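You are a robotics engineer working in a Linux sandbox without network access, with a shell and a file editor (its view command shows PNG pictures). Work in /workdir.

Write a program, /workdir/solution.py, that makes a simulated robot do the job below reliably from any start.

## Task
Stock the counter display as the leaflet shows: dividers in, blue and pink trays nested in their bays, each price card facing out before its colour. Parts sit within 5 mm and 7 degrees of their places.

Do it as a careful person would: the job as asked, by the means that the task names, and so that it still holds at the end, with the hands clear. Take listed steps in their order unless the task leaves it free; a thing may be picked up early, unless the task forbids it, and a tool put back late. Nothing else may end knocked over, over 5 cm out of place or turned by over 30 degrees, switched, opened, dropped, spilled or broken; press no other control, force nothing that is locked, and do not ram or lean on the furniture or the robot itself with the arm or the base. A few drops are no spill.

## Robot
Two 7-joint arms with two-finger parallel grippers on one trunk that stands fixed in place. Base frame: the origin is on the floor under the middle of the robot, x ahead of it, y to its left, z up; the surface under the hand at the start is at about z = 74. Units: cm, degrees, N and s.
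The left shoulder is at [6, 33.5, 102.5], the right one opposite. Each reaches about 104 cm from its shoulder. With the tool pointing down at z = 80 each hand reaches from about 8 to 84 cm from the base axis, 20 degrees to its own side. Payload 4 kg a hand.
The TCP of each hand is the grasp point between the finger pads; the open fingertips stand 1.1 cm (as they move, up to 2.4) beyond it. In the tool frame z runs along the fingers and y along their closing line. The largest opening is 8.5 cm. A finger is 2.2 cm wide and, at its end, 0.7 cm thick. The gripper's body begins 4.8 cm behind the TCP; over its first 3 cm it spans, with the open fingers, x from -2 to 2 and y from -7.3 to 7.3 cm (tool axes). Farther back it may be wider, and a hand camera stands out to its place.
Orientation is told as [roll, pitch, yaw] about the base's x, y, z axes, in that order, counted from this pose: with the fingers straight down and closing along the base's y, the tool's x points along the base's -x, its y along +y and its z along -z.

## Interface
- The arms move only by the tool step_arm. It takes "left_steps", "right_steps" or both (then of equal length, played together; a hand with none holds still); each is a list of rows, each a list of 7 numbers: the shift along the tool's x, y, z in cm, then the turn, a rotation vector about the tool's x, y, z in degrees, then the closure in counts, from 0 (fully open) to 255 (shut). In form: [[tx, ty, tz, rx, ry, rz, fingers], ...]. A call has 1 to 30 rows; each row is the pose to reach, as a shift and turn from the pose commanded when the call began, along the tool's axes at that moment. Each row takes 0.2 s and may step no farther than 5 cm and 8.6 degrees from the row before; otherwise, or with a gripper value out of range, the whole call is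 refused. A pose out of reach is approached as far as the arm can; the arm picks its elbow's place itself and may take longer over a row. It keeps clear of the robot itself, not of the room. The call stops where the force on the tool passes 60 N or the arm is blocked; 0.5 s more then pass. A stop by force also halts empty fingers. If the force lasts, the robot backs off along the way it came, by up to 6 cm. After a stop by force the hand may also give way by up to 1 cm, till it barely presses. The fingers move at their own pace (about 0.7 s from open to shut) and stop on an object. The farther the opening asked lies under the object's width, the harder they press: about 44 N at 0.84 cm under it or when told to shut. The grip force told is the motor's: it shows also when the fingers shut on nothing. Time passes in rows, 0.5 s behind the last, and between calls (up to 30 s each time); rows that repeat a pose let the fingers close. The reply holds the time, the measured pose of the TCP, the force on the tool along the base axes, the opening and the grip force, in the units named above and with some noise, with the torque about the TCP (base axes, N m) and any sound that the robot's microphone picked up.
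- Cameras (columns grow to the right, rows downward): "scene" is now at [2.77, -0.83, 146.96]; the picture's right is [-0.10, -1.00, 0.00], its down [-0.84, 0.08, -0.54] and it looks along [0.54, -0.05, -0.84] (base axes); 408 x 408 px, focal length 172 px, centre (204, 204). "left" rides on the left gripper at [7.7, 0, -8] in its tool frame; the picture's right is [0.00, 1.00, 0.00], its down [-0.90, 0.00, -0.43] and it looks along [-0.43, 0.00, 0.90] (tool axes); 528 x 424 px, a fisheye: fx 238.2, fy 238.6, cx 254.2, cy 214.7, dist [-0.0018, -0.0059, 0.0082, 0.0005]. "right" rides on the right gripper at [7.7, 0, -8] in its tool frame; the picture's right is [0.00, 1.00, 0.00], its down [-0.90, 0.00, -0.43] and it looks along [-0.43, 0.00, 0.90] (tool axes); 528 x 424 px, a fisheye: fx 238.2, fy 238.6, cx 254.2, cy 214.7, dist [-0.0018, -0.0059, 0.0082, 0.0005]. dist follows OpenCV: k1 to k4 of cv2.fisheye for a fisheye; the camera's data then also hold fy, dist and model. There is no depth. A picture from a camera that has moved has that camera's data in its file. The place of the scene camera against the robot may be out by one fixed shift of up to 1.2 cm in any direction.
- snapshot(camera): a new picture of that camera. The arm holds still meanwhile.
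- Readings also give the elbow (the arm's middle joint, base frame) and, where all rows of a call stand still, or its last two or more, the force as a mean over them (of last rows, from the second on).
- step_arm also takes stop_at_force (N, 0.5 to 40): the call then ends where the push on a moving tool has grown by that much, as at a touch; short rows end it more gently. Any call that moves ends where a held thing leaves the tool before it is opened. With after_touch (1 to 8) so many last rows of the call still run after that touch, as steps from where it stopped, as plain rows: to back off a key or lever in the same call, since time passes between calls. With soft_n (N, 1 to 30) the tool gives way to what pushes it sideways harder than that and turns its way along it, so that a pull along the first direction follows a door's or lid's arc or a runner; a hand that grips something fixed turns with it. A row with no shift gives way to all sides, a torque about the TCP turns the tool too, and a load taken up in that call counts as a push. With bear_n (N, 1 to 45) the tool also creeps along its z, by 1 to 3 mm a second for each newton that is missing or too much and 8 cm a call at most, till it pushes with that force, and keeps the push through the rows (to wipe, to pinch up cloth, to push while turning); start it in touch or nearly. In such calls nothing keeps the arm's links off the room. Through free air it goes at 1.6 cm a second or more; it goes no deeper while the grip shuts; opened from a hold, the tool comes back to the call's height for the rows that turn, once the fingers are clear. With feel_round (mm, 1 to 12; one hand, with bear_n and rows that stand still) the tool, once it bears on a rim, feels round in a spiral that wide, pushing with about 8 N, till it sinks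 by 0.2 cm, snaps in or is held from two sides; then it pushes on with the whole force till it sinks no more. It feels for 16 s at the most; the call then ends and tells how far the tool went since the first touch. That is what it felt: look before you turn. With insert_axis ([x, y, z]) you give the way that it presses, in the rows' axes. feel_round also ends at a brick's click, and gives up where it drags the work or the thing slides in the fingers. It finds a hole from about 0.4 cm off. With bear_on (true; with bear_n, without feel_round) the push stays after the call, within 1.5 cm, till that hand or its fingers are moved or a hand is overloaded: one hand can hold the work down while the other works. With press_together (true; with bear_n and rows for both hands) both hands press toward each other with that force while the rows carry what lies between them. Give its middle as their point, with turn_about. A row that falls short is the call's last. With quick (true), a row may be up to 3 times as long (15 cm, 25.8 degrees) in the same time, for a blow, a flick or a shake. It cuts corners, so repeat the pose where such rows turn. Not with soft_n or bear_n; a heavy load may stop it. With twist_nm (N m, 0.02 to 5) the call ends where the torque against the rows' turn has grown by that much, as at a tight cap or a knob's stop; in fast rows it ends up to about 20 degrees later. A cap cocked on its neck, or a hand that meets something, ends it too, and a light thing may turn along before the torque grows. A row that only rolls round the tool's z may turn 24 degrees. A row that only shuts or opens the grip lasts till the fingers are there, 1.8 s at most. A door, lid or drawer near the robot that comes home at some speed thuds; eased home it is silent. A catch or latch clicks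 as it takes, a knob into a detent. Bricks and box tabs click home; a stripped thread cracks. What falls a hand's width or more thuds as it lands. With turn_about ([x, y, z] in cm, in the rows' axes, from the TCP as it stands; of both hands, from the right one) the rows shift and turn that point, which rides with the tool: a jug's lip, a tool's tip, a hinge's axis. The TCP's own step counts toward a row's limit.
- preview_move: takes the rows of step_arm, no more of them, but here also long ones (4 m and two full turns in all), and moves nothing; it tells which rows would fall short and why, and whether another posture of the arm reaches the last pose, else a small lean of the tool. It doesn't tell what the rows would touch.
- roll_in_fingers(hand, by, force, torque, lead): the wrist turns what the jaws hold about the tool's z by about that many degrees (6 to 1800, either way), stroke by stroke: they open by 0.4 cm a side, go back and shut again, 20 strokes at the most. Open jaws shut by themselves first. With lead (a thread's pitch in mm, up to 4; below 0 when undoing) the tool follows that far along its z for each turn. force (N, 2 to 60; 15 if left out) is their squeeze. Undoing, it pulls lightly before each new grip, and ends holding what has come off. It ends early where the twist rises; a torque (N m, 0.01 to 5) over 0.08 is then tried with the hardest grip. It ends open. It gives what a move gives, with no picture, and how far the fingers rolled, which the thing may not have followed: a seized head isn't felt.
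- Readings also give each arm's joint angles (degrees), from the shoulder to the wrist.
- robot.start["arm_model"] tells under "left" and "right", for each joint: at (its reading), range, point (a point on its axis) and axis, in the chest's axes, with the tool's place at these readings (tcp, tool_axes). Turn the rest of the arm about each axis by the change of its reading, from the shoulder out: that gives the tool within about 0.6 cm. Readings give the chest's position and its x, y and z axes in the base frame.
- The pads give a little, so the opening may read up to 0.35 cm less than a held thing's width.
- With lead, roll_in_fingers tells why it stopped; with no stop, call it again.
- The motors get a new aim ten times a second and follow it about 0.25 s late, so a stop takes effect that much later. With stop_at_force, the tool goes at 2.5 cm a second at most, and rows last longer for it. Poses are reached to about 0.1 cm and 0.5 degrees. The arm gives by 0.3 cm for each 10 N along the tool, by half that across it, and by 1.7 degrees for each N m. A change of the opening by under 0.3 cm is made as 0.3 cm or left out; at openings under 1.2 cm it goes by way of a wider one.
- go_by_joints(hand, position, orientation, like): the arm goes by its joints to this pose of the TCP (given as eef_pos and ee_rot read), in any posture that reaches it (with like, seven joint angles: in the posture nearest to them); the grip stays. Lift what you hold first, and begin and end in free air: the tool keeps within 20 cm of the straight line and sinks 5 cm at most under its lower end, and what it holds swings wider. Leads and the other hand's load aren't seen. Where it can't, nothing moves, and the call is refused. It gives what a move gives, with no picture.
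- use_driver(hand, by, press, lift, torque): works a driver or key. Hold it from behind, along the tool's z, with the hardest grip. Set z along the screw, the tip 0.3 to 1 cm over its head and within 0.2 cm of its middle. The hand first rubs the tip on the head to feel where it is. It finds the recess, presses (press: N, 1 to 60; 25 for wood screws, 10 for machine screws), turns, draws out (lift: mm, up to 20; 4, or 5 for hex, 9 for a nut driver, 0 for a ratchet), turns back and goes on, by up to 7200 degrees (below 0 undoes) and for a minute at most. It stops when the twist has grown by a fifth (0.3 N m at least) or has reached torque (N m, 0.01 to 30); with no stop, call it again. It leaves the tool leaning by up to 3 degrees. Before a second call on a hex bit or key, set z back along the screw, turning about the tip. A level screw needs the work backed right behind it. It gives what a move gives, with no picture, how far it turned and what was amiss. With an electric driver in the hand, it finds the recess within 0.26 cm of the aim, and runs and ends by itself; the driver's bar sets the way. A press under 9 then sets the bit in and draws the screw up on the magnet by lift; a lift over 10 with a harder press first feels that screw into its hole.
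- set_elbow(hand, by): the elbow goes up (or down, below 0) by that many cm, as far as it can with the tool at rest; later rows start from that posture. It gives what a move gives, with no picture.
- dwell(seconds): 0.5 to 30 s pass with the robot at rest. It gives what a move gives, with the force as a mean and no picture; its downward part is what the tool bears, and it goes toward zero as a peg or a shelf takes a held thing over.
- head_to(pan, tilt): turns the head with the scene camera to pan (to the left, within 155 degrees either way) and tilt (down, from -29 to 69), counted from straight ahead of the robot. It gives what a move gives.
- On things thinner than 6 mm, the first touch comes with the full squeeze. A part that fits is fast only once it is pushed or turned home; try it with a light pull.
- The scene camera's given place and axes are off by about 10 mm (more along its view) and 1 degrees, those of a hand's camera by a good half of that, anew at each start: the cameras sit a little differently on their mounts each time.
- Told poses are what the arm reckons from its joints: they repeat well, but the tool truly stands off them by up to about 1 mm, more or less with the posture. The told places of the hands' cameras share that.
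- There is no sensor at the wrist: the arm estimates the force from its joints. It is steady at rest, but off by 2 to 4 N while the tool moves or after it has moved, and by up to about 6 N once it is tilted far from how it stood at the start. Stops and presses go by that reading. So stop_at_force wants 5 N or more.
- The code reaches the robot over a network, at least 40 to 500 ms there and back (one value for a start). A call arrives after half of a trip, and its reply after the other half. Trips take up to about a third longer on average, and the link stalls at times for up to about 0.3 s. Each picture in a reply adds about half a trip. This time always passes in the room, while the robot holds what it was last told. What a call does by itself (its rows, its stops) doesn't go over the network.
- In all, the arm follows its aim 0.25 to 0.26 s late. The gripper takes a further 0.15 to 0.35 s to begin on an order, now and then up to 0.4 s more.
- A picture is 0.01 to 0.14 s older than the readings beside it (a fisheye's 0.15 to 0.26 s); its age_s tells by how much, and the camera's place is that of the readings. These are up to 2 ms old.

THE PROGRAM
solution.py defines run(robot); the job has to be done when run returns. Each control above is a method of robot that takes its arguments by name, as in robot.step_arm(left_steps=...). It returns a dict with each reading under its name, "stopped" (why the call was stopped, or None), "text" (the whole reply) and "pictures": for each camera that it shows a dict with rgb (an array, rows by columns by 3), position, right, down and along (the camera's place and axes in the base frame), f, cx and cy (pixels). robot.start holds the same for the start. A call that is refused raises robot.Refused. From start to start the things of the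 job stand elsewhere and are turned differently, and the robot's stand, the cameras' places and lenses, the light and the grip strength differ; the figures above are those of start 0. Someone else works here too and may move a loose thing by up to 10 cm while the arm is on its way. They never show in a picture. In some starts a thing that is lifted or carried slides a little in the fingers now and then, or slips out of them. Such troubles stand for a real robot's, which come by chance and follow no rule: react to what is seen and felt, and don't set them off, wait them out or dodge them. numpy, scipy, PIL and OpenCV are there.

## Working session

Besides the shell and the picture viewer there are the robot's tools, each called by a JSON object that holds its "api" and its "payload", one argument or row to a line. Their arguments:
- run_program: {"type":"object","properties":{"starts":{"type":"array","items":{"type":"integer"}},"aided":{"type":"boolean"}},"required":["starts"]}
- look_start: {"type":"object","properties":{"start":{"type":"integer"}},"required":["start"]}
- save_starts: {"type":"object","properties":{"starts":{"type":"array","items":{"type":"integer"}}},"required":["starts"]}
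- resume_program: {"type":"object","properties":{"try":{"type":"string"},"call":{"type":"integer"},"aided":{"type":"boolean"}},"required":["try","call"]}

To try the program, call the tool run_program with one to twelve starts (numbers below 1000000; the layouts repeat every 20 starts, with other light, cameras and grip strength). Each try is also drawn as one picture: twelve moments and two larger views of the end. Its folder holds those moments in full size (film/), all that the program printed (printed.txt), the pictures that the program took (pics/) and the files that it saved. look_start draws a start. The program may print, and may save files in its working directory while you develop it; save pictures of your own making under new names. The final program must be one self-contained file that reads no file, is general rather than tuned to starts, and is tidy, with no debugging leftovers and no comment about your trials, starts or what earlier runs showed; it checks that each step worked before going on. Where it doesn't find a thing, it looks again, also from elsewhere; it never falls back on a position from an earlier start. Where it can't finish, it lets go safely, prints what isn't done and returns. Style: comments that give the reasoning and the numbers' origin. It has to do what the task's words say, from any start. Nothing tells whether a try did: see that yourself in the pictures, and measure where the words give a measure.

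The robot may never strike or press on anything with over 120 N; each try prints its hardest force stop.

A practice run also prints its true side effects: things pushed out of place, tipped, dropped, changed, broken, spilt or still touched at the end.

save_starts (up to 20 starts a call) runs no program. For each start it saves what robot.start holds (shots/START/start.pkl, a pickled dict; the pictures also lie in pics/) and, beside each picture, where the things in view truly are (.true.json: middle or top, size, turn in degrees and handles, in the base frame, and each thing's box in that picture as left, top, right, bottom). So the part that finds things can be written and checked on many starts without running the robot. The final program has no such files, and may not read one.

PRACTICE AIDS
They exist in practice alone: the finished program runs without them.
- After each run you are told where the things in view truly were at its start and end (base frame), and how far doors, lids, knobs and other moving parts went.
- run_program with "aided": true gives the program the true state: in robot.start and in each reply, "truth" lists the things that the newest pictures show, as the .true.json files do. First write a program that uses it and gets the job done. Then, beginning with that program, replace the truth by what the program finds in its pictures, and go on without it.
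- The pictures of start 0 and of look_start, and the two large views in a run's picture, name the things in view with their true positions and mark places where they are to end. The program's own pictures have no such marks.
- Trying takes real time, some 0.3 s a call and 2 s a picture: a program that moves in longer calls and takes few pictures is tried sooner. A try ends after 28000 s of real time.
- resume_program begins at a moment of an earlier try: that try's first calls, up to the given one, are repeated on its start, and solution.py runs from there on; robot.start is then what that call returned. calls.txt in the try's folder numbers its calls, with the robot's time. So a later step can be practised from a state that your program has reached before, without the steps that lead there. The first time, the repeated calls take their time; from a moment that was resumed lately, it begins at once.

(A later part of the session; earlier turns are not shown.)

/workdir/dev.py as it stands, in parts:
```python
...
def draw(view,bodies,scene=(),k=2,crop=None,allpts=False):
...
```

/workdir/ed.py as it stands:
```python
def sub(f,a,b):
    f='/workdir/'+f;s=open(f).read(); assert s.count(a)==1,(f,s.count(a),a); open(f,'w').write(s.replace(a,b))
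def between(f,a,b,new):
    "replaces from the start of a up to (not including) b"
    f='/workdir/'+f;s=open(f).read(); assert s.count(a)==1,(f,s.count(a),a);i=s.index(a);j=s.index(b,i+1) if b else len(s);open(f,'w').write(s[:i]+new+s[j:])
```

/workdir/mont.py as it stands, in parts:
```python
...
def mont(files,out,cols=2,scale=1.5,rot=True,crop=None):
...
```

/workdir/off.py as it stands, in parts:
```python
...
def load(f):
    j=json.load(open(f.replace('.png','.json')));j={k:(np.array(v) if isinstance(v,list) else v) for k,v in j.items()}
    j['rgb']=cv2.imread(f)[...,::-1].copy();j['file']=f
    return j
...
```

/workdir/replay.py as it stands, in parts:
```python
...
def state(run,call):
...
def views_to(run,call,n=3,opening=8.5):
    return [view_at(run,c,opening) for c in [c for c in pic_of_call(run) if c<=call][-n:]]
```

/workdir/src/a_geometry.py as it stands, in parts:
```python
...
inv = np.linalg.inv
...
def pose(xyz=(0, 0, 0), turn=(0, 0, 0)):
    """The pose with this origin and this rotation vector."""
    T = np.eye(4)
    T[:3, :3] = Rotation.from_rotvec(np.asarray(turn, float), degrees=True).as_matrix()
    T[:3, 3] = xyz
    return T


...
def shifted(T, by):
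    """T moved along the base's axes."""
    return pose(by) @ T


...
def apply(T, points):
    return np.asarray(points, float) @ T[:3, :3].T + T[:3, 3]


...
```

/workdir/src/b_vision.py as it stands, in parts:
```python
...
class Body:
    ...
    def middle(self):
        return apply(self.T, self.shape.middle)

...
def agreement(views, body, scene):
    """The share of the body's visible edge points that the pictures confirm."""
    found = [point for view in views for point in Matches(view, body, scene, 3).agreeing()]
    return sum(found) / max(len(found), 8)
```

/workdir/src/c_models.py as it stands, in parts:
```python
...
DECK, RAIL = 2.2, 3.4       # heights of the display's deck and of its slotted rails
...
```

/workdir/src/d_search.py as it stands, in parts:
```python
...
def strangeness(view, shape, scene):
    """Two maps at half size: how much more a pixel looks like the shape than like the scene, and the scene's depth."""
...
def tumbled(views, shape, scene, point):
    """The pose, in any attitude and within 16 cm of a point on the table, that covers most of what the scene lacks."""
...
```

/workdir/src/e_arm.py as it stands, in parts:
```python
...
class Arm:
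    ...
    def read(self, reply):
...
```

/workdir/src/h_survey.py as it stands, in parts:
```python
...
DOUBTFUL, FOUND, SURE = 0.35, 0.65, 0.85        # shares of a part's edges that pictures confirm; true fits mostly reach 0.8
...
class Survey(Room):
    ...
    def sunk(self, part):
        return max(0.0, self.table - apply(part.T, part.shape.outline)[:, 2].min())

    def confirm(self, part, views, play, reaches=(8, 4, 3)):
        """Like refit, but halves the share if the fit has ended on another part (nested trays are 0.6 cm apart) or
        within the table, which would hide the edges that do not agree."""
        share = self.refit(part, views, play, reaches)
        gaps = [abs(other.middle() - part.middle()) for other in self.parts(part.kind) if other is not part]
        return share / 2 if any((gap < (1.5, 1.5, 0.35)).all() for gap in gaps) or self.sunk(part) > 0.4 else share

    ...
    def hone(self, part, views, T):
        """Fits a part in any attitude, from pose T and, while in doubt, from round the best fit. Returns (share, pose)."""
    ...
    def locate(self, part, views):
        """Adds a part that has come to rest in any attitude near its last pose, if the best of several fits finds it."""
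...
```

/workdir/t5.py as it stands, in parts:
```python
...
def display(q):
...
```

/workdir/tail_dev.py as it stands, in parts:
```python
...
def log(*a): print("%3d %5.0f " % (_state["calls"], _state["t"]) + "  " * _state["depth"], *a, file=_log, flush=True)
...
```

```bash
cd /workdir && cat src/b_vision.py
```

```text
# ---------------------------------------------------------------- models and their fit to pictures

# Colours of level faces in the pictures, averaged over different lights.
TINTS = {"table": (98, 82, 70), "grey": (152, 150, 145), "blue": (116, 160, 177), "pink": (202, 138, 150),
         "green": (70, 110, 82), "wood": (135, 105, 76)}
UNKNOWN = (np.nan,) * 3      # colour of solids that only hide things


class Solid:
    """A convex, evenly coloured piece of a model."""

    def __init__(self, corners, colour):
        self.corners, self.colour = np.array(corners, float), np.array(colour, float)
        planes = ConvexHull(self.corners).equations
        self.planes = planes[np.unique(planes.round(5) + 0.0, axis=0, return_index=True)[1]]
        self.centre = self.corners.mean(0)
        self.radius = norm(self.corners - self.centre, axis=1).max()

    def edges(self):
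        on = abs(self.corners @ self.planes[:, :3].T + self.planes[:, 3]) < 1e-4
        return [self.corners[[i, j]] for i, j in itertools.combinations(range(len(on)), 2) if (on[i] & on[j]).sum() > 1]


def box(xs, ys, zs, colour):
    return Solid(list(itertools.product(xs, ys, zs)), colour)


def edge_samples(solids, spacing):
    """Points spaced along the solids' edges, and the edges' directions there."""
    samples = {}
    for a, b in (edge for solid in solids for edge in solid.edges()):
        count = int(norm(b - a) / spacing + 0.5)
        for k in range(count):
            point = a + (b - a) * (k + 0.5) / count
            samples[tuple(point.round(2))] = (point, unit(b - a))
    return np.array(list(samples.values())).transpose(1, 0, 2)


class Shape:
    """Solids for matching with pictures, coarser hulls for keeping clear of things, and paint that only gives colour."""

    def __init__(self, solids, spacing, hulls=None, paint=()):
        self.solids, self.hulls = [*solids, *paint], hulls or solids
        self.points, self.tangents = edge_samples(solids, spacing)
        self.outline = np.vstack([edge_samples(self.hulls, 2.0)[0], *(hull.corners for hull in self.hulls)])
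        self.middle = (self.outline.min(0) + self.outline.max(0)) / 2


class Body:
    """A shape at a pose."""
    count = itertools.count(1)

    def __init__(self, shape, T, name=""):
        self.shape, self.T, self.name, self.number = shape, T, name, next(Body.count)

    def middle(self):
        return apply(self.T, self.shape.middle)

    def miss(self, goal):
        """How far it is from a pose: cm at its middle, and degrees."""
        return norm(self.middle() - apply(goal, self.shape.middle)), norm(six(inv(goal) @ self.T)[3:])


def cast(bodies, origin, rays):
    """Distance to the first solid along each ray, its colour there and a number for that face (0 for the table).

    Upright faces get about 60 % of the light.
    """
    depth, face = np.full(len(rays), np.inf), np.zeros(len(rays), int)
    colour = np.full((len(rays), 3), TINTS["table"], float)
    for body in bodies:
        start, local = apply(inv(body.T), origin), rays @ body.T[:3, :3]
        for number, solid in enumerate(body.shape.solids):
            to = solid.centre - start
            ahead = local @ to
            near = np.flatnonzero((to @ to - ahead ** 2 < solid.radius ** 2) & (ahead > -solid.radius))
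            if not len(near):
                continue
            slope = local[near] @ solid.planes[:, :3].T + 1e-12
            t = -(solid.planes[:, :3] @ start + solid.planes[:, 3]) / slope
            entering = np.where(slope < 0, t, -np.inf)
            enter = entering.max(1)
            hit = (enter < np.where(slope > 0, t, np.inf).min(1)) & (enter > 0) & (enter < depth[near])
            up, plane = solid.planes[:, :3] @ body.T[2, :3], entering[hit].argmax(1)
            depth[near[hit]], face[near[hit]] = enter[hit], (body.number * 100 + number) * 100 + plane
            colour[near[hit]] = np.outer(0.6 + 0.4 * up[plane], solid.colour)
    return depth, colour, face


class View:
    """A picture with its camera. `hiding` holds the bodies of the robot that are in its way."""

    def __init__(self, picture, arm=None):
        self.rgb = picture["rgb"].astype(np.float32)
        self.focal = np.array([picture["f"], picture.get("fy", picture["f"])])
        self.centre = np.array([picture["cx"], picture["cy"]])
        self.lens = picture.get("dist")
        self.told = pose(picture["position"])
        axes = np.array([picture["right"], picture["down"], picture["along"]]).T
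        self.told[:3, :3] = Rotation.from_matrix(axes).as_matrix()
        self.arm, self.hiding, self.tints, self.light = arm, [], None, {}
        self.T = self.told @ arm.mount if arm else self.told

    def bent(self, angle):
        return angle * np.polyval([*self.lens[::-1], 1], angle ** 2)

    def project(self, points):
        p = apply(inv(self.T), points)
        off = norm(p[..., :2], axis=-1, keepdims=True) + 1e-12
        angle = np.minimum(np.arctan2(off, p[..., 2:]), 1.4)
        return self.centre + self.focal * p[..., :2] / off * (np.tan(angle) if self.lens is None else self.bent(angle))

    def rays(self, pixels):
        p = (pixels - self.centre) / self.focal
        off = norm(p, axis=-1, keepdims=True) + 1e-12
        angle = np.arctan(off) if self.lens is None else off * off / self.bent(off)
        return np.concatenate([np.sin(angle) * p / off, np.cos(angle)], -1) @ self.T[:3, :3].T

    def shows(self, pixels, margin=3):
        """Which pixels lie in the picture; a fisheye's image circle is 250 px in radius."""
        inside = ((pixels > margin) & (pixels < np.array(self.rgb.shape[1::-1]) - 1 - margin)).all(-1)
        return inside if self.lens is None else inside & (norm(pixels - self.centre, axis=-1) < 246 - margin)

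    def grid(self, step):
        return np.stack(np.meshgrid(*(np.arange(0, n, step) + (step - 1) / 2 for n in self.rgb.shape[1::-1])), -1)

    def learn_light(self, bodies, scene, margin=0.0):
        """Notes how bright the larger faces round the bodies are: upright ones vary by a factor of two with the lamps.

        Only pixels that lie `margin` px inside a face count, since the models may still be that far off.
        """
        outline = self.project(np.vstack([apply(body.T, body.shape.outline) for body in bodies]))
        low, high = np.clip([outline.min(0) - 15, outline.max(0) + 15], [0, 0], self.rgb.shape[1::-1])
        step = max(3.0, np.sqrt(np.prod(high - low) / 4000))
        pixels = np.stack(np.meshgrid(*(np.arange(a, b + 1, step) for a, b in zip(low, high))), -1)
        _, colour, face = cast([*scene, *self.hiding], self.T[:3, 3], self.rays(pixels.reshape(-1, 2)))
        face, size = face.reshape(pixels.shape[:2]), 1 + 2 * round(max(margin, 0) / step)
        ratio = sample(self.rgb, pixels).sum(-1) / colour.sum(1).reshape(face.shape)
        usable = self.shows(pixels) & np.isfinite(ratio)
        inner = usable & (minimum_filter(face, size) == maximum_filter(face, size))
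        self.light = {number: np.clip(np.median(ratio[inner & (face == number)]) / np.median(ratio[usable]), 0.5, 1.6)
                      for number, count in zip(*np.unique(face[inner], return_counts=True)) if count > 5}

    def colours(self, scene, pixels):
        """The colours that the models predict at these pixels."""
        _, colour, face = cast(scene, self.T[:3, 3], self.rays(pixels.reshape(-1, 2)))
        numbers, which = np.unique(face, return_inverse=True)
        light = np.array([self.light.get(number, 1.0) for number in numbers])[which]
        return (colour * light[:, None]).reshape(*pixels.shape[:-1], 3)


def sample(image, pixels):
    pixels = pixels.astype(np.float32)
    return cv2.remap(image, pixels[..., 0], pixels[..., 1], cv2.INTER_LINEAR, borderMode=cv2.BORDER_REPLICATE)


class Matches:
    """For each edge point of a body that a view should show: how well the picture fits at each shift across the edge.

    The colours across the edge are predicted by casting rays at the models, so close parallel edges (a plate is
    3 px thick) are matched as one pattern. Slopes of colour are compared, which makes the light's level irrelevant.
    """

    def __init__(self, view, body, scene, reach):
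        self.view, self.body = view, body
        scene, eye = [body, *(other for other in scene if other is not body), *view.hiding], view.T[:3, 3]
        points, tangents = apply(body.T, body.shape.points), body.shape.tangents @ body.T[:3, :3].T
        pixels = view.project(points)
        along = (view.project(points + 0.01 * tangents) - pixels) / 0.01
        distance = norm(points - eye, axis=1)
        keep = view.shows(pixels, 6) & (norm(along, axis=1) * distance > 0.3 * view.focal[0])
        keep[keep] = cast(scene, eye, unit(points[keep] - eye))[0] > distance[keep] - 0.05
        self.index = np.flatnonzero(keep)
        points, pixels, along = points[keep], pixels[keep], unit(along[keep])
        across = along[:, ::-1] * [1, -1]

        pitch = 0.5 if reach <= 5 else 1.0                          # px between the samples of a profile
        offsets = (np.arange(-11, 11) + 0.5) * pitch
        model = view.colours(scene, pixels[:, None] + offsets[:, None] * across[:, None])
        keep = norm(np.diff(model, axis=1)[:, 10], axis=1) > 12     # an edge needs contrast, and known colours
        keep &= np.isfinite(model).all((1, 2))
        self.index, self.points = self.index[keep], points[keep]
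        pixels, along, across, model = pixels[keep], along[keep], across[keep], model[keep]

        extra = int(reach / pitch)
        self.shifts = np.arange(-extra, extra + 1) * pitch
        self.score = np.zeros((len(pixels), len(self.shifts)))
        self.gradient = np.stack([((view.project(self.points + 0.01 * axis) - pixels) * across).sum(1) / 0.01
                                  for axis in np.eye(3)], 1)        # px across the edge for each cm
        if not len(pixels):
            return
        offsets = (np.arange(-11 - extra, 11 + extra) + 0.5) * pitch
        line = pixels[:, None] + offsets[:, None] * across[:, None]
        seen = np.mean([sample(view.rgb, line + k * along[:, None]) for k in (-2, -1, 0, 1, 2)], axis=0)
        seen = gaussian_filter1d(np.diff(seen, axis=1), 1.0 if pitch < 1 else 1.5, axis=1)
        model = gaussian_filter1d(np.diff(model, axis=1), 2.0, axis=1, mode="constant")
        window = np.exp(-0.5 * (np.arange(-10, 11) / 4.5) ** 2)
        seen = sliding_window_view(seen, 21, axis=1)
        model_power = np.einsum("nwc,w->n", model ** 2, window)[:, None]
        seen_power = np.einsum("nscw,w->ns", seen ** 2, window)
        floor = 0.02 * model_power + 4.0                            # keeps grain and faint texture from scoring
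        self.score = np.einsum("nscw,nwc,w->ns", seen, model, window) / np.sqrt(model_power * (seen_power + floor))

    def nearest(self, expected, spread):
        """Shift and score of the best peak near the expected shifts."""
        left, middle, right = self.score[:, :-2], self.score[:, 1:-1], self.score[:, 2:]
        peak = (middle >= left) & (middle > right) & (middle > 0.5)
        shifts = self.shifts[1:-1] + (self.shifts[1] - self.shifts[0]) * np.where(
            peak, 0.5 * (right - left) / (2 * middle - left - right + 1e-9), 0)
        merit = peak * middle * np.exp(-0.5 * ((shifts - expected[:, None]) / spread) ** 2)
        best = np.arange(len(merit)), merit.argmax(1)
        return shifts[best], (peak * middle)[best]

    def agreeing(self):
        """Which of the edge points the picture shows where the model has them."""
        shift, score = self.nearest(np.zeros(len(self.score)), 1.5)
        return (abs(shift) < 1.2) & (score > 0.55)


class Free:
    """Six unknowns of a fit: bodies or views shift and turn together by them, in one frame or each in its own.

    sigma (3 x cm, 3 x degrees) says how far that is likely to be.
    """

    def __init__(self, sigma, things, frame=None):
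        self.sigma, self.things = np.array(sigma, float), things
        self.frames = [thing.T if frame is None else frame for thing in things]
        self.value = np.zeros(6)

    def slopes(self, matches):
        for thing, frame in zip(self.things, self.frames):
            if thing is matches.view or thing is matches.body:
                lever = np.cross(matches.points - frame[:3, 3], matches.gradient)
                slopes = np.hstack([matches.gradient @ frame[:3, :3], np.radians(lever @ frame[:3, :3])])
                return slopes if thing is matches.body else -slopes
        return np.zeros((len(matches.points), 6))

    def step(self, by):
        self.value = self.value + by
        for thing, frame in zip(self.things, self.frames):
            thing.T = frame @ pose(by[:3], by[3:]) @ inv(frame) @ thing.T


SPREAD = 2 * qmc.Halton(6, scramble=False).random(25)[1:] - 1       # evenly spread guesses for six unknowns
RANDOM = np.random.default_rng(0)


def evolve(merit, crowd, rounds):
    """Differential evolution: improves a crowd of guesses (rows of numbers) and returns it, the best first."""
    merits, count = merit(crowd), len(crowd)
    for _ in range(rounds):
        leaders = crowd[RANDOM.choice(np.argsort(-merits)[:count // 5], count)]
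        first, second = crowd[RANDOM.integers(count, size=(2, count))]
        trials = crowd + RANDOM.uniform(0.2, 0.9, (count, 1)) * (leaders - crowd + first - second)
        gains = merit(trials) - merits
        crowd, merits = np.where(gains[:, None] > 0, trials, crowd), merits + gains.clip(0)
    return crowd[np.argsort(-merits)]


def best_overall(matches, J, sigma, so_far):
    """The change of the unknowns that suits the most edge points, sought over their whole range.

    Going only to the nearest edges would catch on the wrong one of several parallel edges.
    """
    change, shifts, thin = np.zeros(len(sigma)), matches[0].shifts, 1 + len(J) // 1500
    scores, J = np.vstack([m.score for m in matches])[::thin].clip(0) ** 3, J[::thin]
    loose = norm(J * sigma, axis=0) > 0.5 * np.sqrt(len(J))         # the others move the edges by under half a pixel
    if not loose.any():
        return change
    crowd, slopes = 1.3 * RANDOM.normal(size=(25 * loose.sum(), loose.sum())), (J * sigma)[:, loose].T
    for blur in (2.5, 1.5, 0.8):
        profiles = np.pad(gaussian_filter1d(scores, blur, axis=1) * np.hypot(blur, 1), ((0, 0), (1, 1)))

        def merit(guesses):
            at = np.clip(guesses @ slopes - shifts[0] + 1.5, 0, len(shifts) + 1).astype(int)
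            return profiles[np.arange(len(J)), at].mean(1) - 0.003 * ((guesses + (so_far / sigma)[loose]) ** 2).sum(1)

        crowd = evolve(merit, crowd, 20)
    change[loose] = crowd[0] * sigma[loose]
    return change


def fit(views, bodies, scene, unknowns, reaches=(10, 4, 3)):
    """Moves the unknowns till the bodies' edges lie on those in the pictures; each round searches `reach` px."""
    sigma = np.concatenate([free.sigma for free in unknowns])
    scene = [*bodies, *(body for body in scene if body not in bodies)]
    for reach in reaches if views else ():
        for view in views:
            view.learn_light(bodies[:1], scene, 0.4 * (reach - 4))
        matches = [Matches(view, body, scene, reach) for view in views for body in bodies]
        slopes = [np.hstack([free.slopes(m) for free in unknowns]) for m in matches]
        J, so_far = np.vstack(slopes), np.concatenate([free.value for free in unknowns])
        change = best_overall(matches, J, sigma, so_far) if reach > 5 else np.zeros(len(sigma))
        for spread in np.geomspace(min(reach, 4), min(reach, 4) / 4, 6):
            shift, score = np.hstack([m.nearest(s @ change, spread) for m, s in zip(matches, slopes)])
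            weight = 2.0 * score ** 4 / (1 + (2 * (shift - J @ change) / spread) ** 2) ** 2 / max(1.0, spread) ** 2
            normal = J.T @ (weight[:, None] * J) + np.diag(sigma ** -2)
            change = np.linalg.solve(normal, J.T @ (weight * shift) - so_far / sigma ** 2)
        for free, by in zip(unknowns, change.reshape(-1, 6)):
            free.step(by)


def agreement(views, body, scene):
    """The share of the body's visible edge points that the pictures confirm."""
    found = [point for view in views for point in Matches(view, body, scene, 3).agreeing()]
    return sum(found) / max(len(found), 8)
```

```bash
cd /workdir && cat > t59.py <<'E'
from replay import *
run='029_start406'
S=pickle.load(open(f'runs/{run}/states.pkl','rb'));print(list(S))
job=state(run,146);part=job.part
def depth(part):
    out=[]
    for b in job.bodies:
        if b is part: continue
        loc=apply(inv(b.T)@part.T,part.shape.points)
        d=max(-(loc@s.planes[:,:3].T+s.planes[:,3]).max(1).min() for s in b.shape.solids)
        if d>-0.3: out.append((b.name,round(d,2)))
    return out
ims=[]
V=views_to(run,173,6)
for p in ([60.56,16.06,76.58,-44.71,-135.05,68.78],[60.21,15.52,76.64,-24.43,-71.62,123.27],[57.38,12.68,74.52,29.52,63.86,130.13],[57.17,12.01,78.15,46.11,121.32,89.79]):
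    part.T=pose(p[:3],p[3:]);print(p,depth(part),job.sunk(part),round(agreement(V,part,job.bodies),2),round(agreement(V[:3],part,job.bodies),2))
    if p[0] in (60.56,57.17): ims+=[draw(v,[part],job.bodies,k=2,crop=(part.middle(),200)) for v in V[:3]]
mont(ims,'v/c406.png',cols=3,scale=1)
E
python3 t59.py
```

```text
[77, 103, 132, 146, 175, 190, 209, 240, 253, 266, 291, 332, 354, 380, 391, 408, 417, 432, 460, 489, 517, 545, 553, 577, 603, 632, 664, 703]
[60.56, 16.06, 76.58, -44.71, -135.05, 68.78] [('display', np.float64(1.08)), ('table', np.float64(0.85)), ('pink tray', np.float64(0.09))] 0.9737807066319988 0.52 0.53
[60.21, 15.52, 76.64, -24.43, -71.62, 123.27] [('display', np.float64(0.45)), ('pink tray', np.float64(0.11))] 0.0 0.16 0.2
[57.38, 12.68, 74.52, 29.52, 63.86, 130.13] [('display', np.float64(1.1)), ('table', np.float64(0.72)), ('pink tray', np.float64(-0.05))] 0.8415884660993385 0.79 0.78
[57.17, 12.01, 78.15, 46.11, 121.32, 89.79] [('display', np.float64(-0.02)), ('pink tray', np.float64(0.09))] 0.0 0.21 0.27
```

View /workdir/v/c406.png

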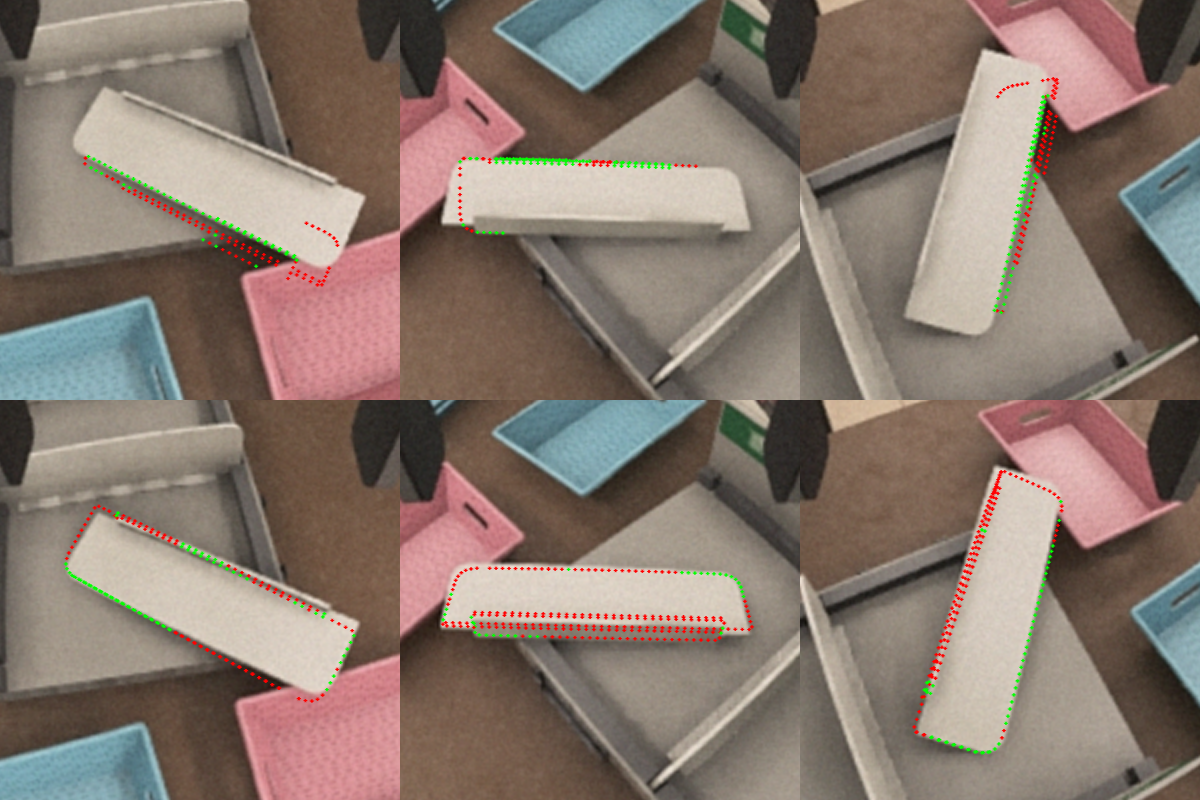

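```bash
cd /workdir && python3 - <<'E'
from ed import *
sub('src/h_survey.py','''        return max(0.0, self.table - apply(part.T, part.shape.outline)[:, 2].min())
''','''        """How deep a part reaches into the table or the display's deck; the deck's outer 5 mm are left out."""
        points = apply(inv(self.display.T) @ part.T, part.shape.outline)
        return max(0.0, (DECK * (abs(points[:, :2]) < (9.1, 14.0)).all(1) - points[:, 2]).max())
''')
sub('src/h_survey.py','''        within the table, which would hide the edges that do not agree."""''','''        has sunk in, which would hide the edges that do not agree."""''')
E
grep -n "located\|review\|recover" runs/028_start205/log.txt | cut -c1-120 | head -30; python3 - <<'E'
import pickle
for r in ['028_start205','029_start404','029_start400','029_start409']:
    print(r,[(c,s['action']) for c,s in pickle.load(open(f'/workdir/runs/{r}/states.pkl','rb')).items() if s['action']=='recover'])
E
for n in 400 402 404 405 407 409; do echo == $n; grep -E "RAISED|located|review|stroke|ledge" runs/029_start$n/log.txt | grep -v "shift_part RAISED" | cut -c1-130; done
```

```text
27: 89   172  recover place[  0.  -12.8   2.2]
29: 93   192    review [45.75 -7.6  76.49]
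109:116   256      NOT located divider [45.75 -7.6  76.49] up [0. 0. 1.] 
153:236   481  recover place[  0.  -12.8   2.2]
173:260   535    review [32.92  0.52 76.49]
215:284   592      located divider [40.9  -9.84 77.13] up [ 0.24  0.92 -0.3 ] 
240:325   662  recover place[  0.  -12.8   2.2]
248:340   701    review [32.51  0.58 76.49]
255:359   740  recover place[  0.  -12.8   2.2]
257:363   750    review [ 40.35 -10.04  76.4 ]
349:385   824      located divider [ 39.97 -10.29  76.96] up [-0.23 -0.93 -0.29] 
375:434   911  recover place[0.  0.  2.2]
377:438   922    review [ 39.97 -10.29  76.96]
396:459   970      located divider [ 40.01 -12.17  76.13] up [ 0.   -0.57 -0.82] 
417:507  1065    review [32.85  9.03 75.99]
425:535  1120    review [ 40.96 -23.5   74.96]
429:556  1168  review [ 40.99 -20.36  76.49]
449:608  1263  recover place[0.  6.4 2.2]
451:610  1268    review [ 49.82 -13.17  75.84]
469:633  1321      located blue tray [ 47.93 -17.69  77.59] up [-0.    0.62  0.79] 
487:677  1414  recover place[ 0.  -6.4  2.2]
489:679  1420    review [50.77  0.72 75.84]
506:703  1476      located pink tray [49.2   5.22 81.98] up [-0.28 -0.41  0.87] 
525:744  1558  recover place[0.  6.4 2.8]
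527:746  1562    review [45.65 28.76 75.84]
544:768  1614      located blue tray [43.61 27.72 75.9 ] up [0. 0. 1.] 
566:826  1742  recover place[ 0.  -6.4  2.8]
568:832  1758    review [32.78  9.32 75.84]
585:855  1812      located pink tray [33.6  -0.78 75.87] up [-0. -0.  1.] 
028_start205 [(89, 'recover'), (236, 'recover'), (325, 'recover'), (359, 'recover'), (434, 'recover'), (608, 'recover'), (677, 'recover'), (744, 'recover'), (826, 'recover')]
029_start404 [(86, 'recover'), (141, 'recover'), (258, 'recover'), (458, 'recover')]
029_start400 [(420, 'recover'), (599, 'recover')]
029_start409 [(409, 'recover')]
== 400
420   850  carry_out RAISED Trouble('the pink card slipped out of the fingers')
427   874    review [ 49.75 -12.93  77.1 ]
451   924      located pink card [ 49.62 -13.28  74.21] up [-1.    0.    0.02] 
455   931    ledge [ 0.5  -9.    0.08]
456   931  choose stroke (pink card[ 47.34 -13.59  74.18  -5.96  88.97   6.26], right, [ 48.82 -13.39  76.64], [ 42.31 -10.15  76.
463   957  review [ 43.1  -10.04  74.21]
486  1007    located pink card [38.65 -9.34 74.22] up [-1.  0. -0.] 
489  1013  choose stroke (pink card[ 36.42  -9.92  74.23 -11.38  89.6   11.48], right, [37.87 -9.54 76.65], [43.45 21.23 76.65]) y
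496  1038  review [43.12 21.96 74.22]
513  1072  choose stroke (pink card[ 44.13  18.87  74.19 -82.69  59.51  82.98], left, [43.65 20.29 76.63], [39.43 53.96 76.63]) ya
520  1096  review [38.63 53.96 74.2 ]
542  1142    located pink card [40.89 53.14 74.24] up [-1.   -0.   -0.01] 
545  1146  choose stroke (pink card[  43.18   53.03   74.26 -126.21    2.74  125.46], left, [41.69 53.1  76.67], [39.43 53.96 76.6
552  1172  review [38.63 53.96 74.24]
567  1199  choose stroke (pink card[  41.03   53.99   74.2   127.6    -0.26 -126.69], left, [39.53 53.99 76.61], [35.43 53.97 76.6
574  1222  review [34.63 53.97 74.18]
599  1278  carry_out RAISED Trouble('the pink card slipped out of the fingers')
603  1295    review [44.24 10.95 76.48]
626  1345      located pink card [40.38 13.68 74.27] up [-1.    0.    0.01] 
629  1350  choose stroke (pink card[ 40.09  11.4   74.25 -63.57  72.19  64.16], left, [40.28 12.89 76.7 ], [43.92 29.96 76.7 ]) ya
636  1375  review [43.12 29.96 74.27]
650  1400  choose stroke (pink card[  45.55   29.42   74.18 -126.47    0.79  127.47], left, [44.05 29.43 76.62], [39.43 53.96 76.6
658  1428  review [38.63 53.96 74.19]
672  1453  choose stroke (pink card[  40.7    53.49   74.18  126.13    0.38 -127.26], left, [39.2  53.47 76.64], [35.43 53.97 76.6
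679  1476  review [34.63 53.97 74.21]
== 402
325   576  carry_out RAISED Trouble('the pink tray slipped out of the fingers')
327   580    review [59.5  52.47 75.79]
351   633      located pink tray [57.31 51.5  75.87] up [0. 0. 1.] 
== 404
 86   187  carry_out RAISED Trouble('the divider slipped out of the fingers')
 90   211    review [42.92 -6.7  76.36]
141   319  carry_out RAISED Trouble('the divider slipped out of the fingers')
146   346    review [36.7  -0.03 76.36]
258   599  carry_out RAISED Trouble('the pink tray slipped out of the fingers')
261   608    review [38.92 22.38 75.71]
458  1052  carry_out RAISED Trouble('the blue card slipped out of the fingers')
462  1069    review [ 43.   -20.84  76.93]
484  1121      located blue card [ 46.78 -19.19  74.06] up [ 1.    0.   -0.01] 
488  1127    ledge [ 0.5  -9.    0.08]
489  1127  choose stroke (blue card[ 48.71 -20.43  74.08 -25.7  -87.84 -25.58], right, [ 47.45 -19.62  76.49], [ 46.74 -21.41  76.
496  1154  review [ 46.07 -20.98  74.06]
511  1182  choose stroke (blue card[ 48.02 -22.04  74.03 -25.56 -86.95 -25.5 ], right, [ 46.75 -21.23  76.48], [ 38.86 -28.97  76.
518  1210  review [ 38.06 -28.97  74.05]
531  1238  choose stroke (blue card[ 40.79 -28.66  74.08  -0.56 -89.68  -0.22], right, [ 39.29 -28.64  76.53], [38.89 -4.97 76.53]
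538  1265  review [38.09 -4.97 74.1 ]
553  1301  choose stroke (blue card[ 40.42  -5.23  74.07   0.   -89.51   0.21], right, [38.92 -5.23 76.52], [38.93 27.03 76.52]) y
560  1327  review [38.13 27.03 74.09]
585  1387    located blue card [37.6  24.92 74.1 ] up [ 1. -0. -0.] 
588  1393  choose stroke (blue card[ 39.9   24.95  74.11   0.41 -90.28   0.77], left, [38.4  24.93 76.53], [34.46 59.03 76.53]) ya
595  1418  review [33.66 59.03 74.1 ]
616  1468    located blue card [33.85 56.8  74.09] up [ 1. -0. -0.] 
619  1472  choose stroke (blue card[ 36.15  56.92  74.1    2.3  -90.2    2.39], left, [34.65 56.85 76.52], [34.46 59.03 76.52]) ya
627  1504  review [33.66 59.03 74.09]
641  1532  choose stroke (blue card[ 36.05  59.08  74.07  -0.38 -89.79   0.1 ], left, [34.55 59.09 76.51], [30.46 59.04 76.51]) ya
648  1556  review [29.66 59.04 74.08]
== 405
175   322  carry_out RAISED Trouble('the blue tray slipped out of the fingers')
177   328    review [ 43.62 -37.23  75.74]
284   540  carry_out RAISED Trouble('the pink tray slipped out of the fingers')
286   547    review [ 43.32 -19.37  75.74]
== 407
218   450  carry_out RAISED Trouble('the pink tray slipped out of the fingers')
221   458    review [36.08  5.53 75.87]
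291   602        preview left hand would fall short: row 5, 6 (row 5: the arm would meet the other arm; short by 6.7 cm and 25.0 d
292   602        preview left hand would fall short: row 4, 5, 6 (row 4: the arm would meet the other arm; short by 3.6 cm and 15.
293   602        preview left hand would fall short: row 5, 6 (row 5: the arm would meet the other arm; short by 5.1 cm and 13.0 d
294   602        preview left hand would fall short: row 6, 7, 8 (row 6: the arm would meet the other arm; short by 5.9 cm and 15.
295   602        preview left hand would fall short: row 4, 5, 6 (row 4: the arm would meet the other arm; short by 8.3 cm and 34.
296   602        preview left hand would fall short: row 5, 6 (row 5: the arm would meet the other arm; short by 7.9 cm and 31.0 d
297   602        preview left hand would fall short: row 4, 5, 6 (row 4: the arm would meet the other arm; short by 4.7 cm and 20.
298   602        preview left hand would fall short: row 6 (row 6: the arm would meet the other arm; short by 11.3 cm and 26.0 deg
299   602        preview left hand would fall short: row 7, 8 (row 7: the arm would meet the other arm; short by 10.5 cm and 25.0 
300   602        preview left hand would fall short: row 4, 5, 6 (row 4: the arm would meet the other arm; short by 8.6 cm and 38.
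310   625  carry_out RAISED Trouble('the pink tray slipped out of the fingers')
312   629    review [65.8  24.86 75.87]
326   658        preview left hand would fall short: row 4, 5 (row 4: the arm would meet the other arm; short by 1.0 cm and 1.0 de
327   658        preview left hand would fall short: row 5, 6 (row 5: the arm would meet the other arm; short by 12.6 cm and 7.0 d
328   658        preview left hand would fall short: row 6 (row 6: the arm would meet the other arm; short by 8.9 cm and 4.0 degre
329   658        preview left hand would fall short: row 6, 7 (row 6: the arm would meet the other arm; short by 9.7 cm and 5.0 de
330   658        preview left hand would fall short: row 6 (row 6: the arm would meet the other arm; short by 16.1 cm and 5.0 degr
331   658        preview left hand would fall short: row 6, 7 (row 6: the arm would meet the other arm; short by 12.3 cm and 5.0 d
332   658        preview left hand would fall short: row 5 (row 5: the arm would meet the other arm; short by 12.8 cm and 7.0 degr
333   658        preview left hand would fall short: row 5, 6 (row 5: the arm would meet the other arm; short by 9.8 cm and 6.0 de
334   658        preview left hand would fall short: row 6 (row 6: the arm would meet the other arm; short by 6.3 cm and 3.0 degre
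335   658        preview left hand would fall short: row 6, 7 (row 6: the arm would meet the other arm; short by 8.2 cm and 4.0 de
336   658        preview left hand would fall short: row 6 (row 6: the arm would meet the other arm; short by 12.8 cm and 5.0 degr
== 409
409   780  carry_out RAISED Trouble('the pink card slipped out of the fingers')
414   796    review [ 59.38 -45.    77.05]
```

```bash
cd /workdir && cat > t60.py <<'E'
from replay import *
import sys,re
def case(run,sc):
    "the first locate after the recover at call sc: views and the last pose"
    L=[l for l in open(f'runs/{run}/log.txt') if int(l.split()[0])>=sc]
    i=next(k for k,l in enumerate(L) if 'review' in l);r=next(l for l in L[i:] if 'refit' in l)
    return int(r.split()[0]),np.array(re.search(r'review \[(.*)\]',L[i]).group(1).split(),float),next((l.strip() for l in L[i:] if 'located' in l),'')
cases=[('029_start406',146),('028_start205',89),('028_start205',434),('028_start205',608),('028_start205',677),('027_start205',303),('027_start217',254),('029_start400',420)]
for run,sc in [cases[int(i)] for i in sys.argv[1:]]:
  call,pt,was=case(run,sc);print('--',run,sc,call,was)
  for k in range(4):
    job=state(run,sc);part=job.part or job.lost[0]
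    if part in job.bodies: job.bodies.remove(part)
    part.T=shifted(part.T,pt-part.middle());V=views_to(run,call);job.close_ups=lambda *a:[];t=time.time()
    job.locate(part,V);print(part in job.bodies,part.middle(),part.T[2,:3],round(agreement(V,part,job.bodies),2),round(time.time()-t),flush=True)
  mont([draw(v,[part],job.bodies,k=2,crop=(part.middle(),220)) for v in V],f'v/c{run}_{sc}.png',cols=3,scale=1)
E
(python3 t60.py 0 1 2 3 > a.txt 2>&1 & python3 t60.py 4 5 6 7 > b.txt 2>&1; wait); cat a.txt b.txt
```

```text
-- 029_start406 146 161 173   363      located divider [58.83 14.13 76.29] up [ 0.09 -0.97 -0.21]
False [58.75 13.23 76.42] [0.002 0.005 1.   ] 0.04 12
False [58.75 13.23 76.42] [0.002 0.005 1.   ] 0.04 11
False [58.75 13.23 76.42] [0.002 0.005 1.   ] 0.04 11
True [58.579 13.778 77.54 ] [ 0.096  0.988 -0.124] 0.84 18
-- 028_start205 89 104 116   256      NOT located divider [45.75 -7.6  76.49] up [0. 0. 1.]
False [45.75 -7.6  76.49] [0.003 0.    1.   ] 0.05 11
False [45.75 -7.6  76.49] [0.003 0.    1.   ] 0.06 12
False [45.75 -7.6  76.49] [0.003 0.    1.   ] 0.05 13
True [41.303 -9.827 77.244] [ 0.263  0.914 -0.31 ] 0.89 7
-- 028_start205 434 448 459   970      located divider [ 40.01 -12.17  76.13] up [ 0.   -0.57 -0.82]
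True [ 39.993 -12.166  76.119] [-0.004  0.574 -0.819] 0.97 6
True [ 39.993 -12.165  76.119] [-0.004  0.574 -0.819] 0.97 6
True [ 39.993 -12.165  76.119] [-0.003  0.574 -0.819] 0.97 6
True [ 39.993 -12.166  76.119] [-0.004  0.574 -0.819] 0.97 5
-- 028_start205 608 621 633  1321      located blue tray [ 47.93 -17.69  77.59] up [-0.    0.62  0.79]
True [ 47.893 -17.653  77.588] [0.003 0.62  0.785] 0.95 7
True [ 47.919 -17.658  77.646] [-0.006 -0.622  0.783] 0.95 7
True [ 47.893 -17.653  77.59 ] [0.003 0.62  0.784] 0.95 6
True [ 47.905 -17.654  77.615] [0.005 0.62  0.784] 0.95 6
-- 028_start205 677 691 703  1476      located pink tray [49.2   5.22 81.98] up [-0.28 -0.41  0.87]
True [49.2    5.217 81.968] [-0.28  -0.408  0.869] 0.93 9
True [49.201  5.221 81.961] [-0.28  -0.408  0.869] 0.94 25
True [49.199  5.226 81.955] [-0.28  -0.408  0.869] 0.94 10
True [49.2    5.217 81.968] [-0.28  -0.408  0.869] 0.93 8
-- 027_start205 303 317 329   730      NOT located divider [ 49.78 -34.87  82.89] up [0.12 0.99 0.02]
True [ 48.47  -35.012  74.453] [-0.002  0.998 -0.068] 0.96 19
False [ 49.78 -34.87  82.89] [0.124 0.992 0.017] 0.06 20
False [ 49.78 -34.87  82.89] [0.124 0.992 0.017] 0.06 19
True [ 48.47  -35.032  74.454] [-0.003  0.998 -0.069] 0.97 17
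-- 027_start217 254 268 268   575      located divider [ 32.73 -10.47  74.84] up [-0.02  0.99 -0.13]
True [ 32.684 -10.457  74.779] [-0.019  0.991 -0.132] 0.9 4
True [ 32.683 -10.457  74.777] [ 0.019 -0.991 -0.132] 0.9 22
True [33.179 -8.614 75.384] [0.017 0.964 0.265] 0.75 28
True [ 32.689 -10.459  74.784] [ 0.019 -0.991 -0.131] 0.89 6
-- 029_start400 420 439 451   924      located pink card [ 49.62 -13.28  74.21] up [-1.    0.    0.02]
True [ 49.633 -13.263  74.204] [-1.    -0.005  0.003] 1.0 11
True [ 49.633 -13.263  74.204] [-1.    -0.005  0.003] 1.0 2
True [ 49.633 -13.263  74.204] [-1.    -0.005  0.003] 1.0 2
True [ 49.633 -13.264  74.204] [-1.    -0.005  0.003] 1.0 2
```

```bash
cd /workdir && cat > t61.py <<'E'
from replay import *
import sys,re
exec(open('t60.py').read().split('cases=')[0])
ims=[]
for run,sc in [('029_start406',146),('028_start205',89),('027_start205',303)]:
    call,pt,was=case(run,sc);job=state(run,sc);part=job.part;job.bodies.remove(part);V=views_to(run,call)
    for v in V:
        g,d=strangeness(v,part.shape,job.bodies)
        ims.append(cv2.resize(v.rgb[...,::-1].astype('u1'),None,fx=.5,fy=.5,interpolation=cv2.INTER_AREA))
        ims.append(cv2.cvtColor(((g+1)*127).astype('u1'),cv2.COLOR_GRAY2BGR))
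mont(ims,'v/s.png',cols=6,scale=1)
E
python3 t61.py
```

```text
(no output)
```

View /workdir/v/s.png

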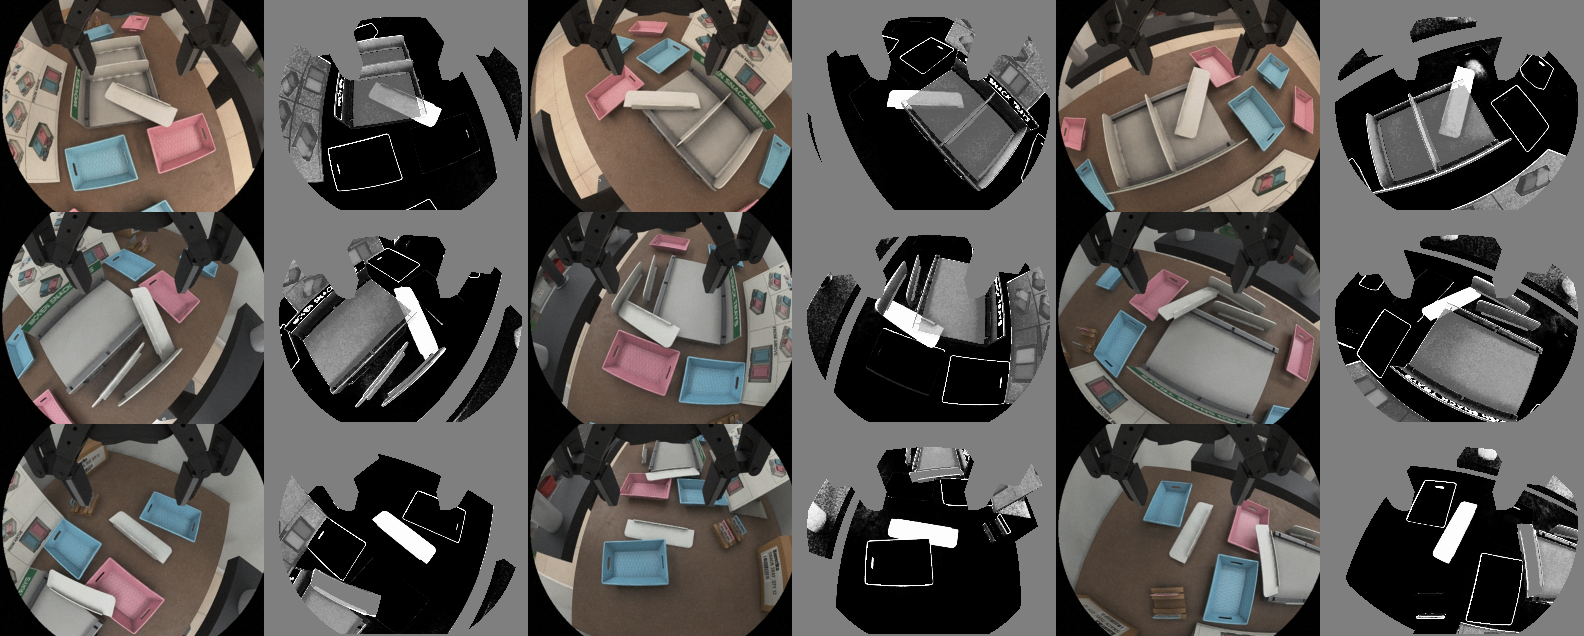

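```bash
cd /workdir && cat > t62.py <<'E'
from replay import *
import sys,re,os
def cases():
    out=[]
    for d in sorted(glob.glob('runs/0[2-9]*')):
        run=d[5:]
        if not (os.path.exists(d+'/states.pkl') and os.path.exists(d+'/cal.pkl')): continue
        S=pickle.load(open(d+'/states.pkl','rb'));L=[l for l in open(d+'/log.txt') if l.split() and l.split()[0].isdigit()];ks=sorted(S)
        for sc,nx in zip(ks,ks[1:]+[9999]):
            if S[sc]['action']!='recover' or not any(b[3] for b in S[sc]['bodies']): continue
            M=[l for l in L if sc<=int(l.split()[0])<nx or int(l.split()[0])==nx]
            i=next((k for k,l in enumerate(M) if ' review [' in l),None)
            if i is None: continue
            was=next((l.strip() for l in M[i:] if 'located' in l),'')
            if not was: continue
            r=next(l for l in M[i:] if 'refit' in l)
            out.append((run,sc,int(r.split()[0]),np.array(re.search(r'review \[(.*)\]',M[i]).group(1).split(),float),was))
    return out
def setup(c):
    run,sc,call,pt,was=c;job=state(run,sc);part=job.part
    if part in job.bodies: job.bodies.remove(part)
    part.T=shifted(part.T,pt-part.middle());V=views_to(run,call);job.close_ups=lambda *a:[]
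    return job,part,V
if __name__=='__main__':
    C=cases()
    if not sys.argv[1:]:
        for i,c in enumerate(C): print(i,c[:3],c[4])
    else:
        if sys.argv[2:]: exec(open(sys.argv[2]).read())
        for i in eval(sys.argv[1]):
            out=[];t=time.time()
            for k in range(5):
                job,part,V=setup(C[i]);g=tumbled(V,part.shape,job.bodies,np.array([*part.T[:2,3],job.table]))
                a=job.hone(part,V,g);b=job.hone(part,V,a[1]@part.kind.flip) if a[0]<SURE else a;out.append(max(a[0],b[0]))
            print(i,C[i][0],C[i][1],part.name,np.round(out,2),round((time.time()-t)/5),flush=True)
E
python3 t62.py
```

```text
0 ('023_start218', 457, 469) 469   826      located pink card [ 57.86 -42.61  74.11] up [ 1.   -0.01  0.  ]
1 ('023_start218', 609, 622) 634  1208      NOT located pink card [ 52.95 -18.37  76.85] up [0. 0. 1.]
2 ('024_start210', 412, 430) 430   821      located blue card [38.97  2.94 74.17] up [ 1. -0. -0.]
3 ('026_start210', 407, 422) 422   803      located blue card [38.49 -5.47 73.31] up [-0.93  0.01 -0.38]
4 ('027_start205', 89, 104) 104   214      located divider [41.15 -9.31 77.34] up [ 0.23  0.92 -0.32]
5 ('027_start205', 128, 144) 156   336      located divider [ 52.23 -13.88  77.66] up [-0.06 -0.99  0.13]
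6 ('027_start205', 215, 235) 235   519      located divider [ 38.47 -10.24  76.87] up [0.28 0.96 0.03]
7 ('027_start205', 303, 317) 329   730      NOT located divider [ 49.78 -34.87  82.89] up [0.12 0.99 0.02]
8 ('027_start217', 90, 105) 116   247      NOT located divider [30.28 -9.45 76.56] up [ 0. -0.  1.]
9 ('027_start217', 254, 268) 268   575      located divider [ 32.73 -10.47  74.84] up [-0.02  0.99 -0.13]
10 ('027_start217', 388, 401) 401   897      NOT located divider [23.42 20.5  76.54] up [-0. -0.  1.]
11 ('028_start205', 89, 104) 116   256      NOT located divider [45.75 -7.6  76.49] up [0. 0. 1.]
12 ('028_start205', 236, 271) 284   592      located divider [40.9  -9.84 77.13] up [ 0.24  0.92 -0.3 ]
13 ('028_start205', 359, 375) 385   824      located divider [ 39.97 -10.29  76.96] up [-0.23 -0.93 -0.29]
14 ('028_start205', 434, 448) 459   970      located divider [ 40.01 -12.17  76.13] up [ 0.   -0.57 -0.82]
15 ('028_start205', 608, 621) 633  1321      located blue tray [ 47.93 -17.69  77.59] up [-0.    0.62  0.79]
16 ('028_start205', 677, 691) 703  1476      located pink tray [49.2   5.22 81.98] up [-0.28 -0.41  0.87]
17 ('028_start205', 744, 757) 768  1614      located blue tray [43.61 27.72 75.9 ] up [0. 0. 1.]
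18 ('028_start205', 826, 842) 855  1812      located pink tray [33.6  -0.78 75.87] up [-0. -0.  1.]
19 ('028_start217', 90, 104) 115   254      located divider [ 32.11 -10.94  76.6 ] up [-0.  0.  1.]
20 ('029_start400', 420, 439) 451   924      located pink card [ 49.62 -13.28  74.21] up [-1.    0.    0.02]
21 ('029_start400', 599, 614) 626  1345      located pink card [40.38 13.68 74.27] up [-1.    0.    0.01]
22 ('029_start401', 314, 328) 338   700      located pink tray [82.   24.95 75.78] up [-0.   -0.01  1.  ]
23 ('029_start402', 325, 339) 351   633      located pink tray [57.31 51.5  75.87] up [0. 0. 1.]
24 ('029_start403', 296, 310) 321   613      located blue tray [ 27.51 -68.21  75.89] up [-0.  0.  1.]
25 ('029_start404', 458, 472) 484  1121      located blue card [ 46.78 -19.19  74.06] up [ 1.    0.   -0.01]
26 ('029_start406', 146, 161) 173   363      located divider [58.83 14.13 76.29] up [ 0.09 -0.97 -0.21]
27 ('029_start406', 553, 565) 575  1233      located blue tray [ 76.39 -18.34  75.83] up [0. 0. 1.]
```

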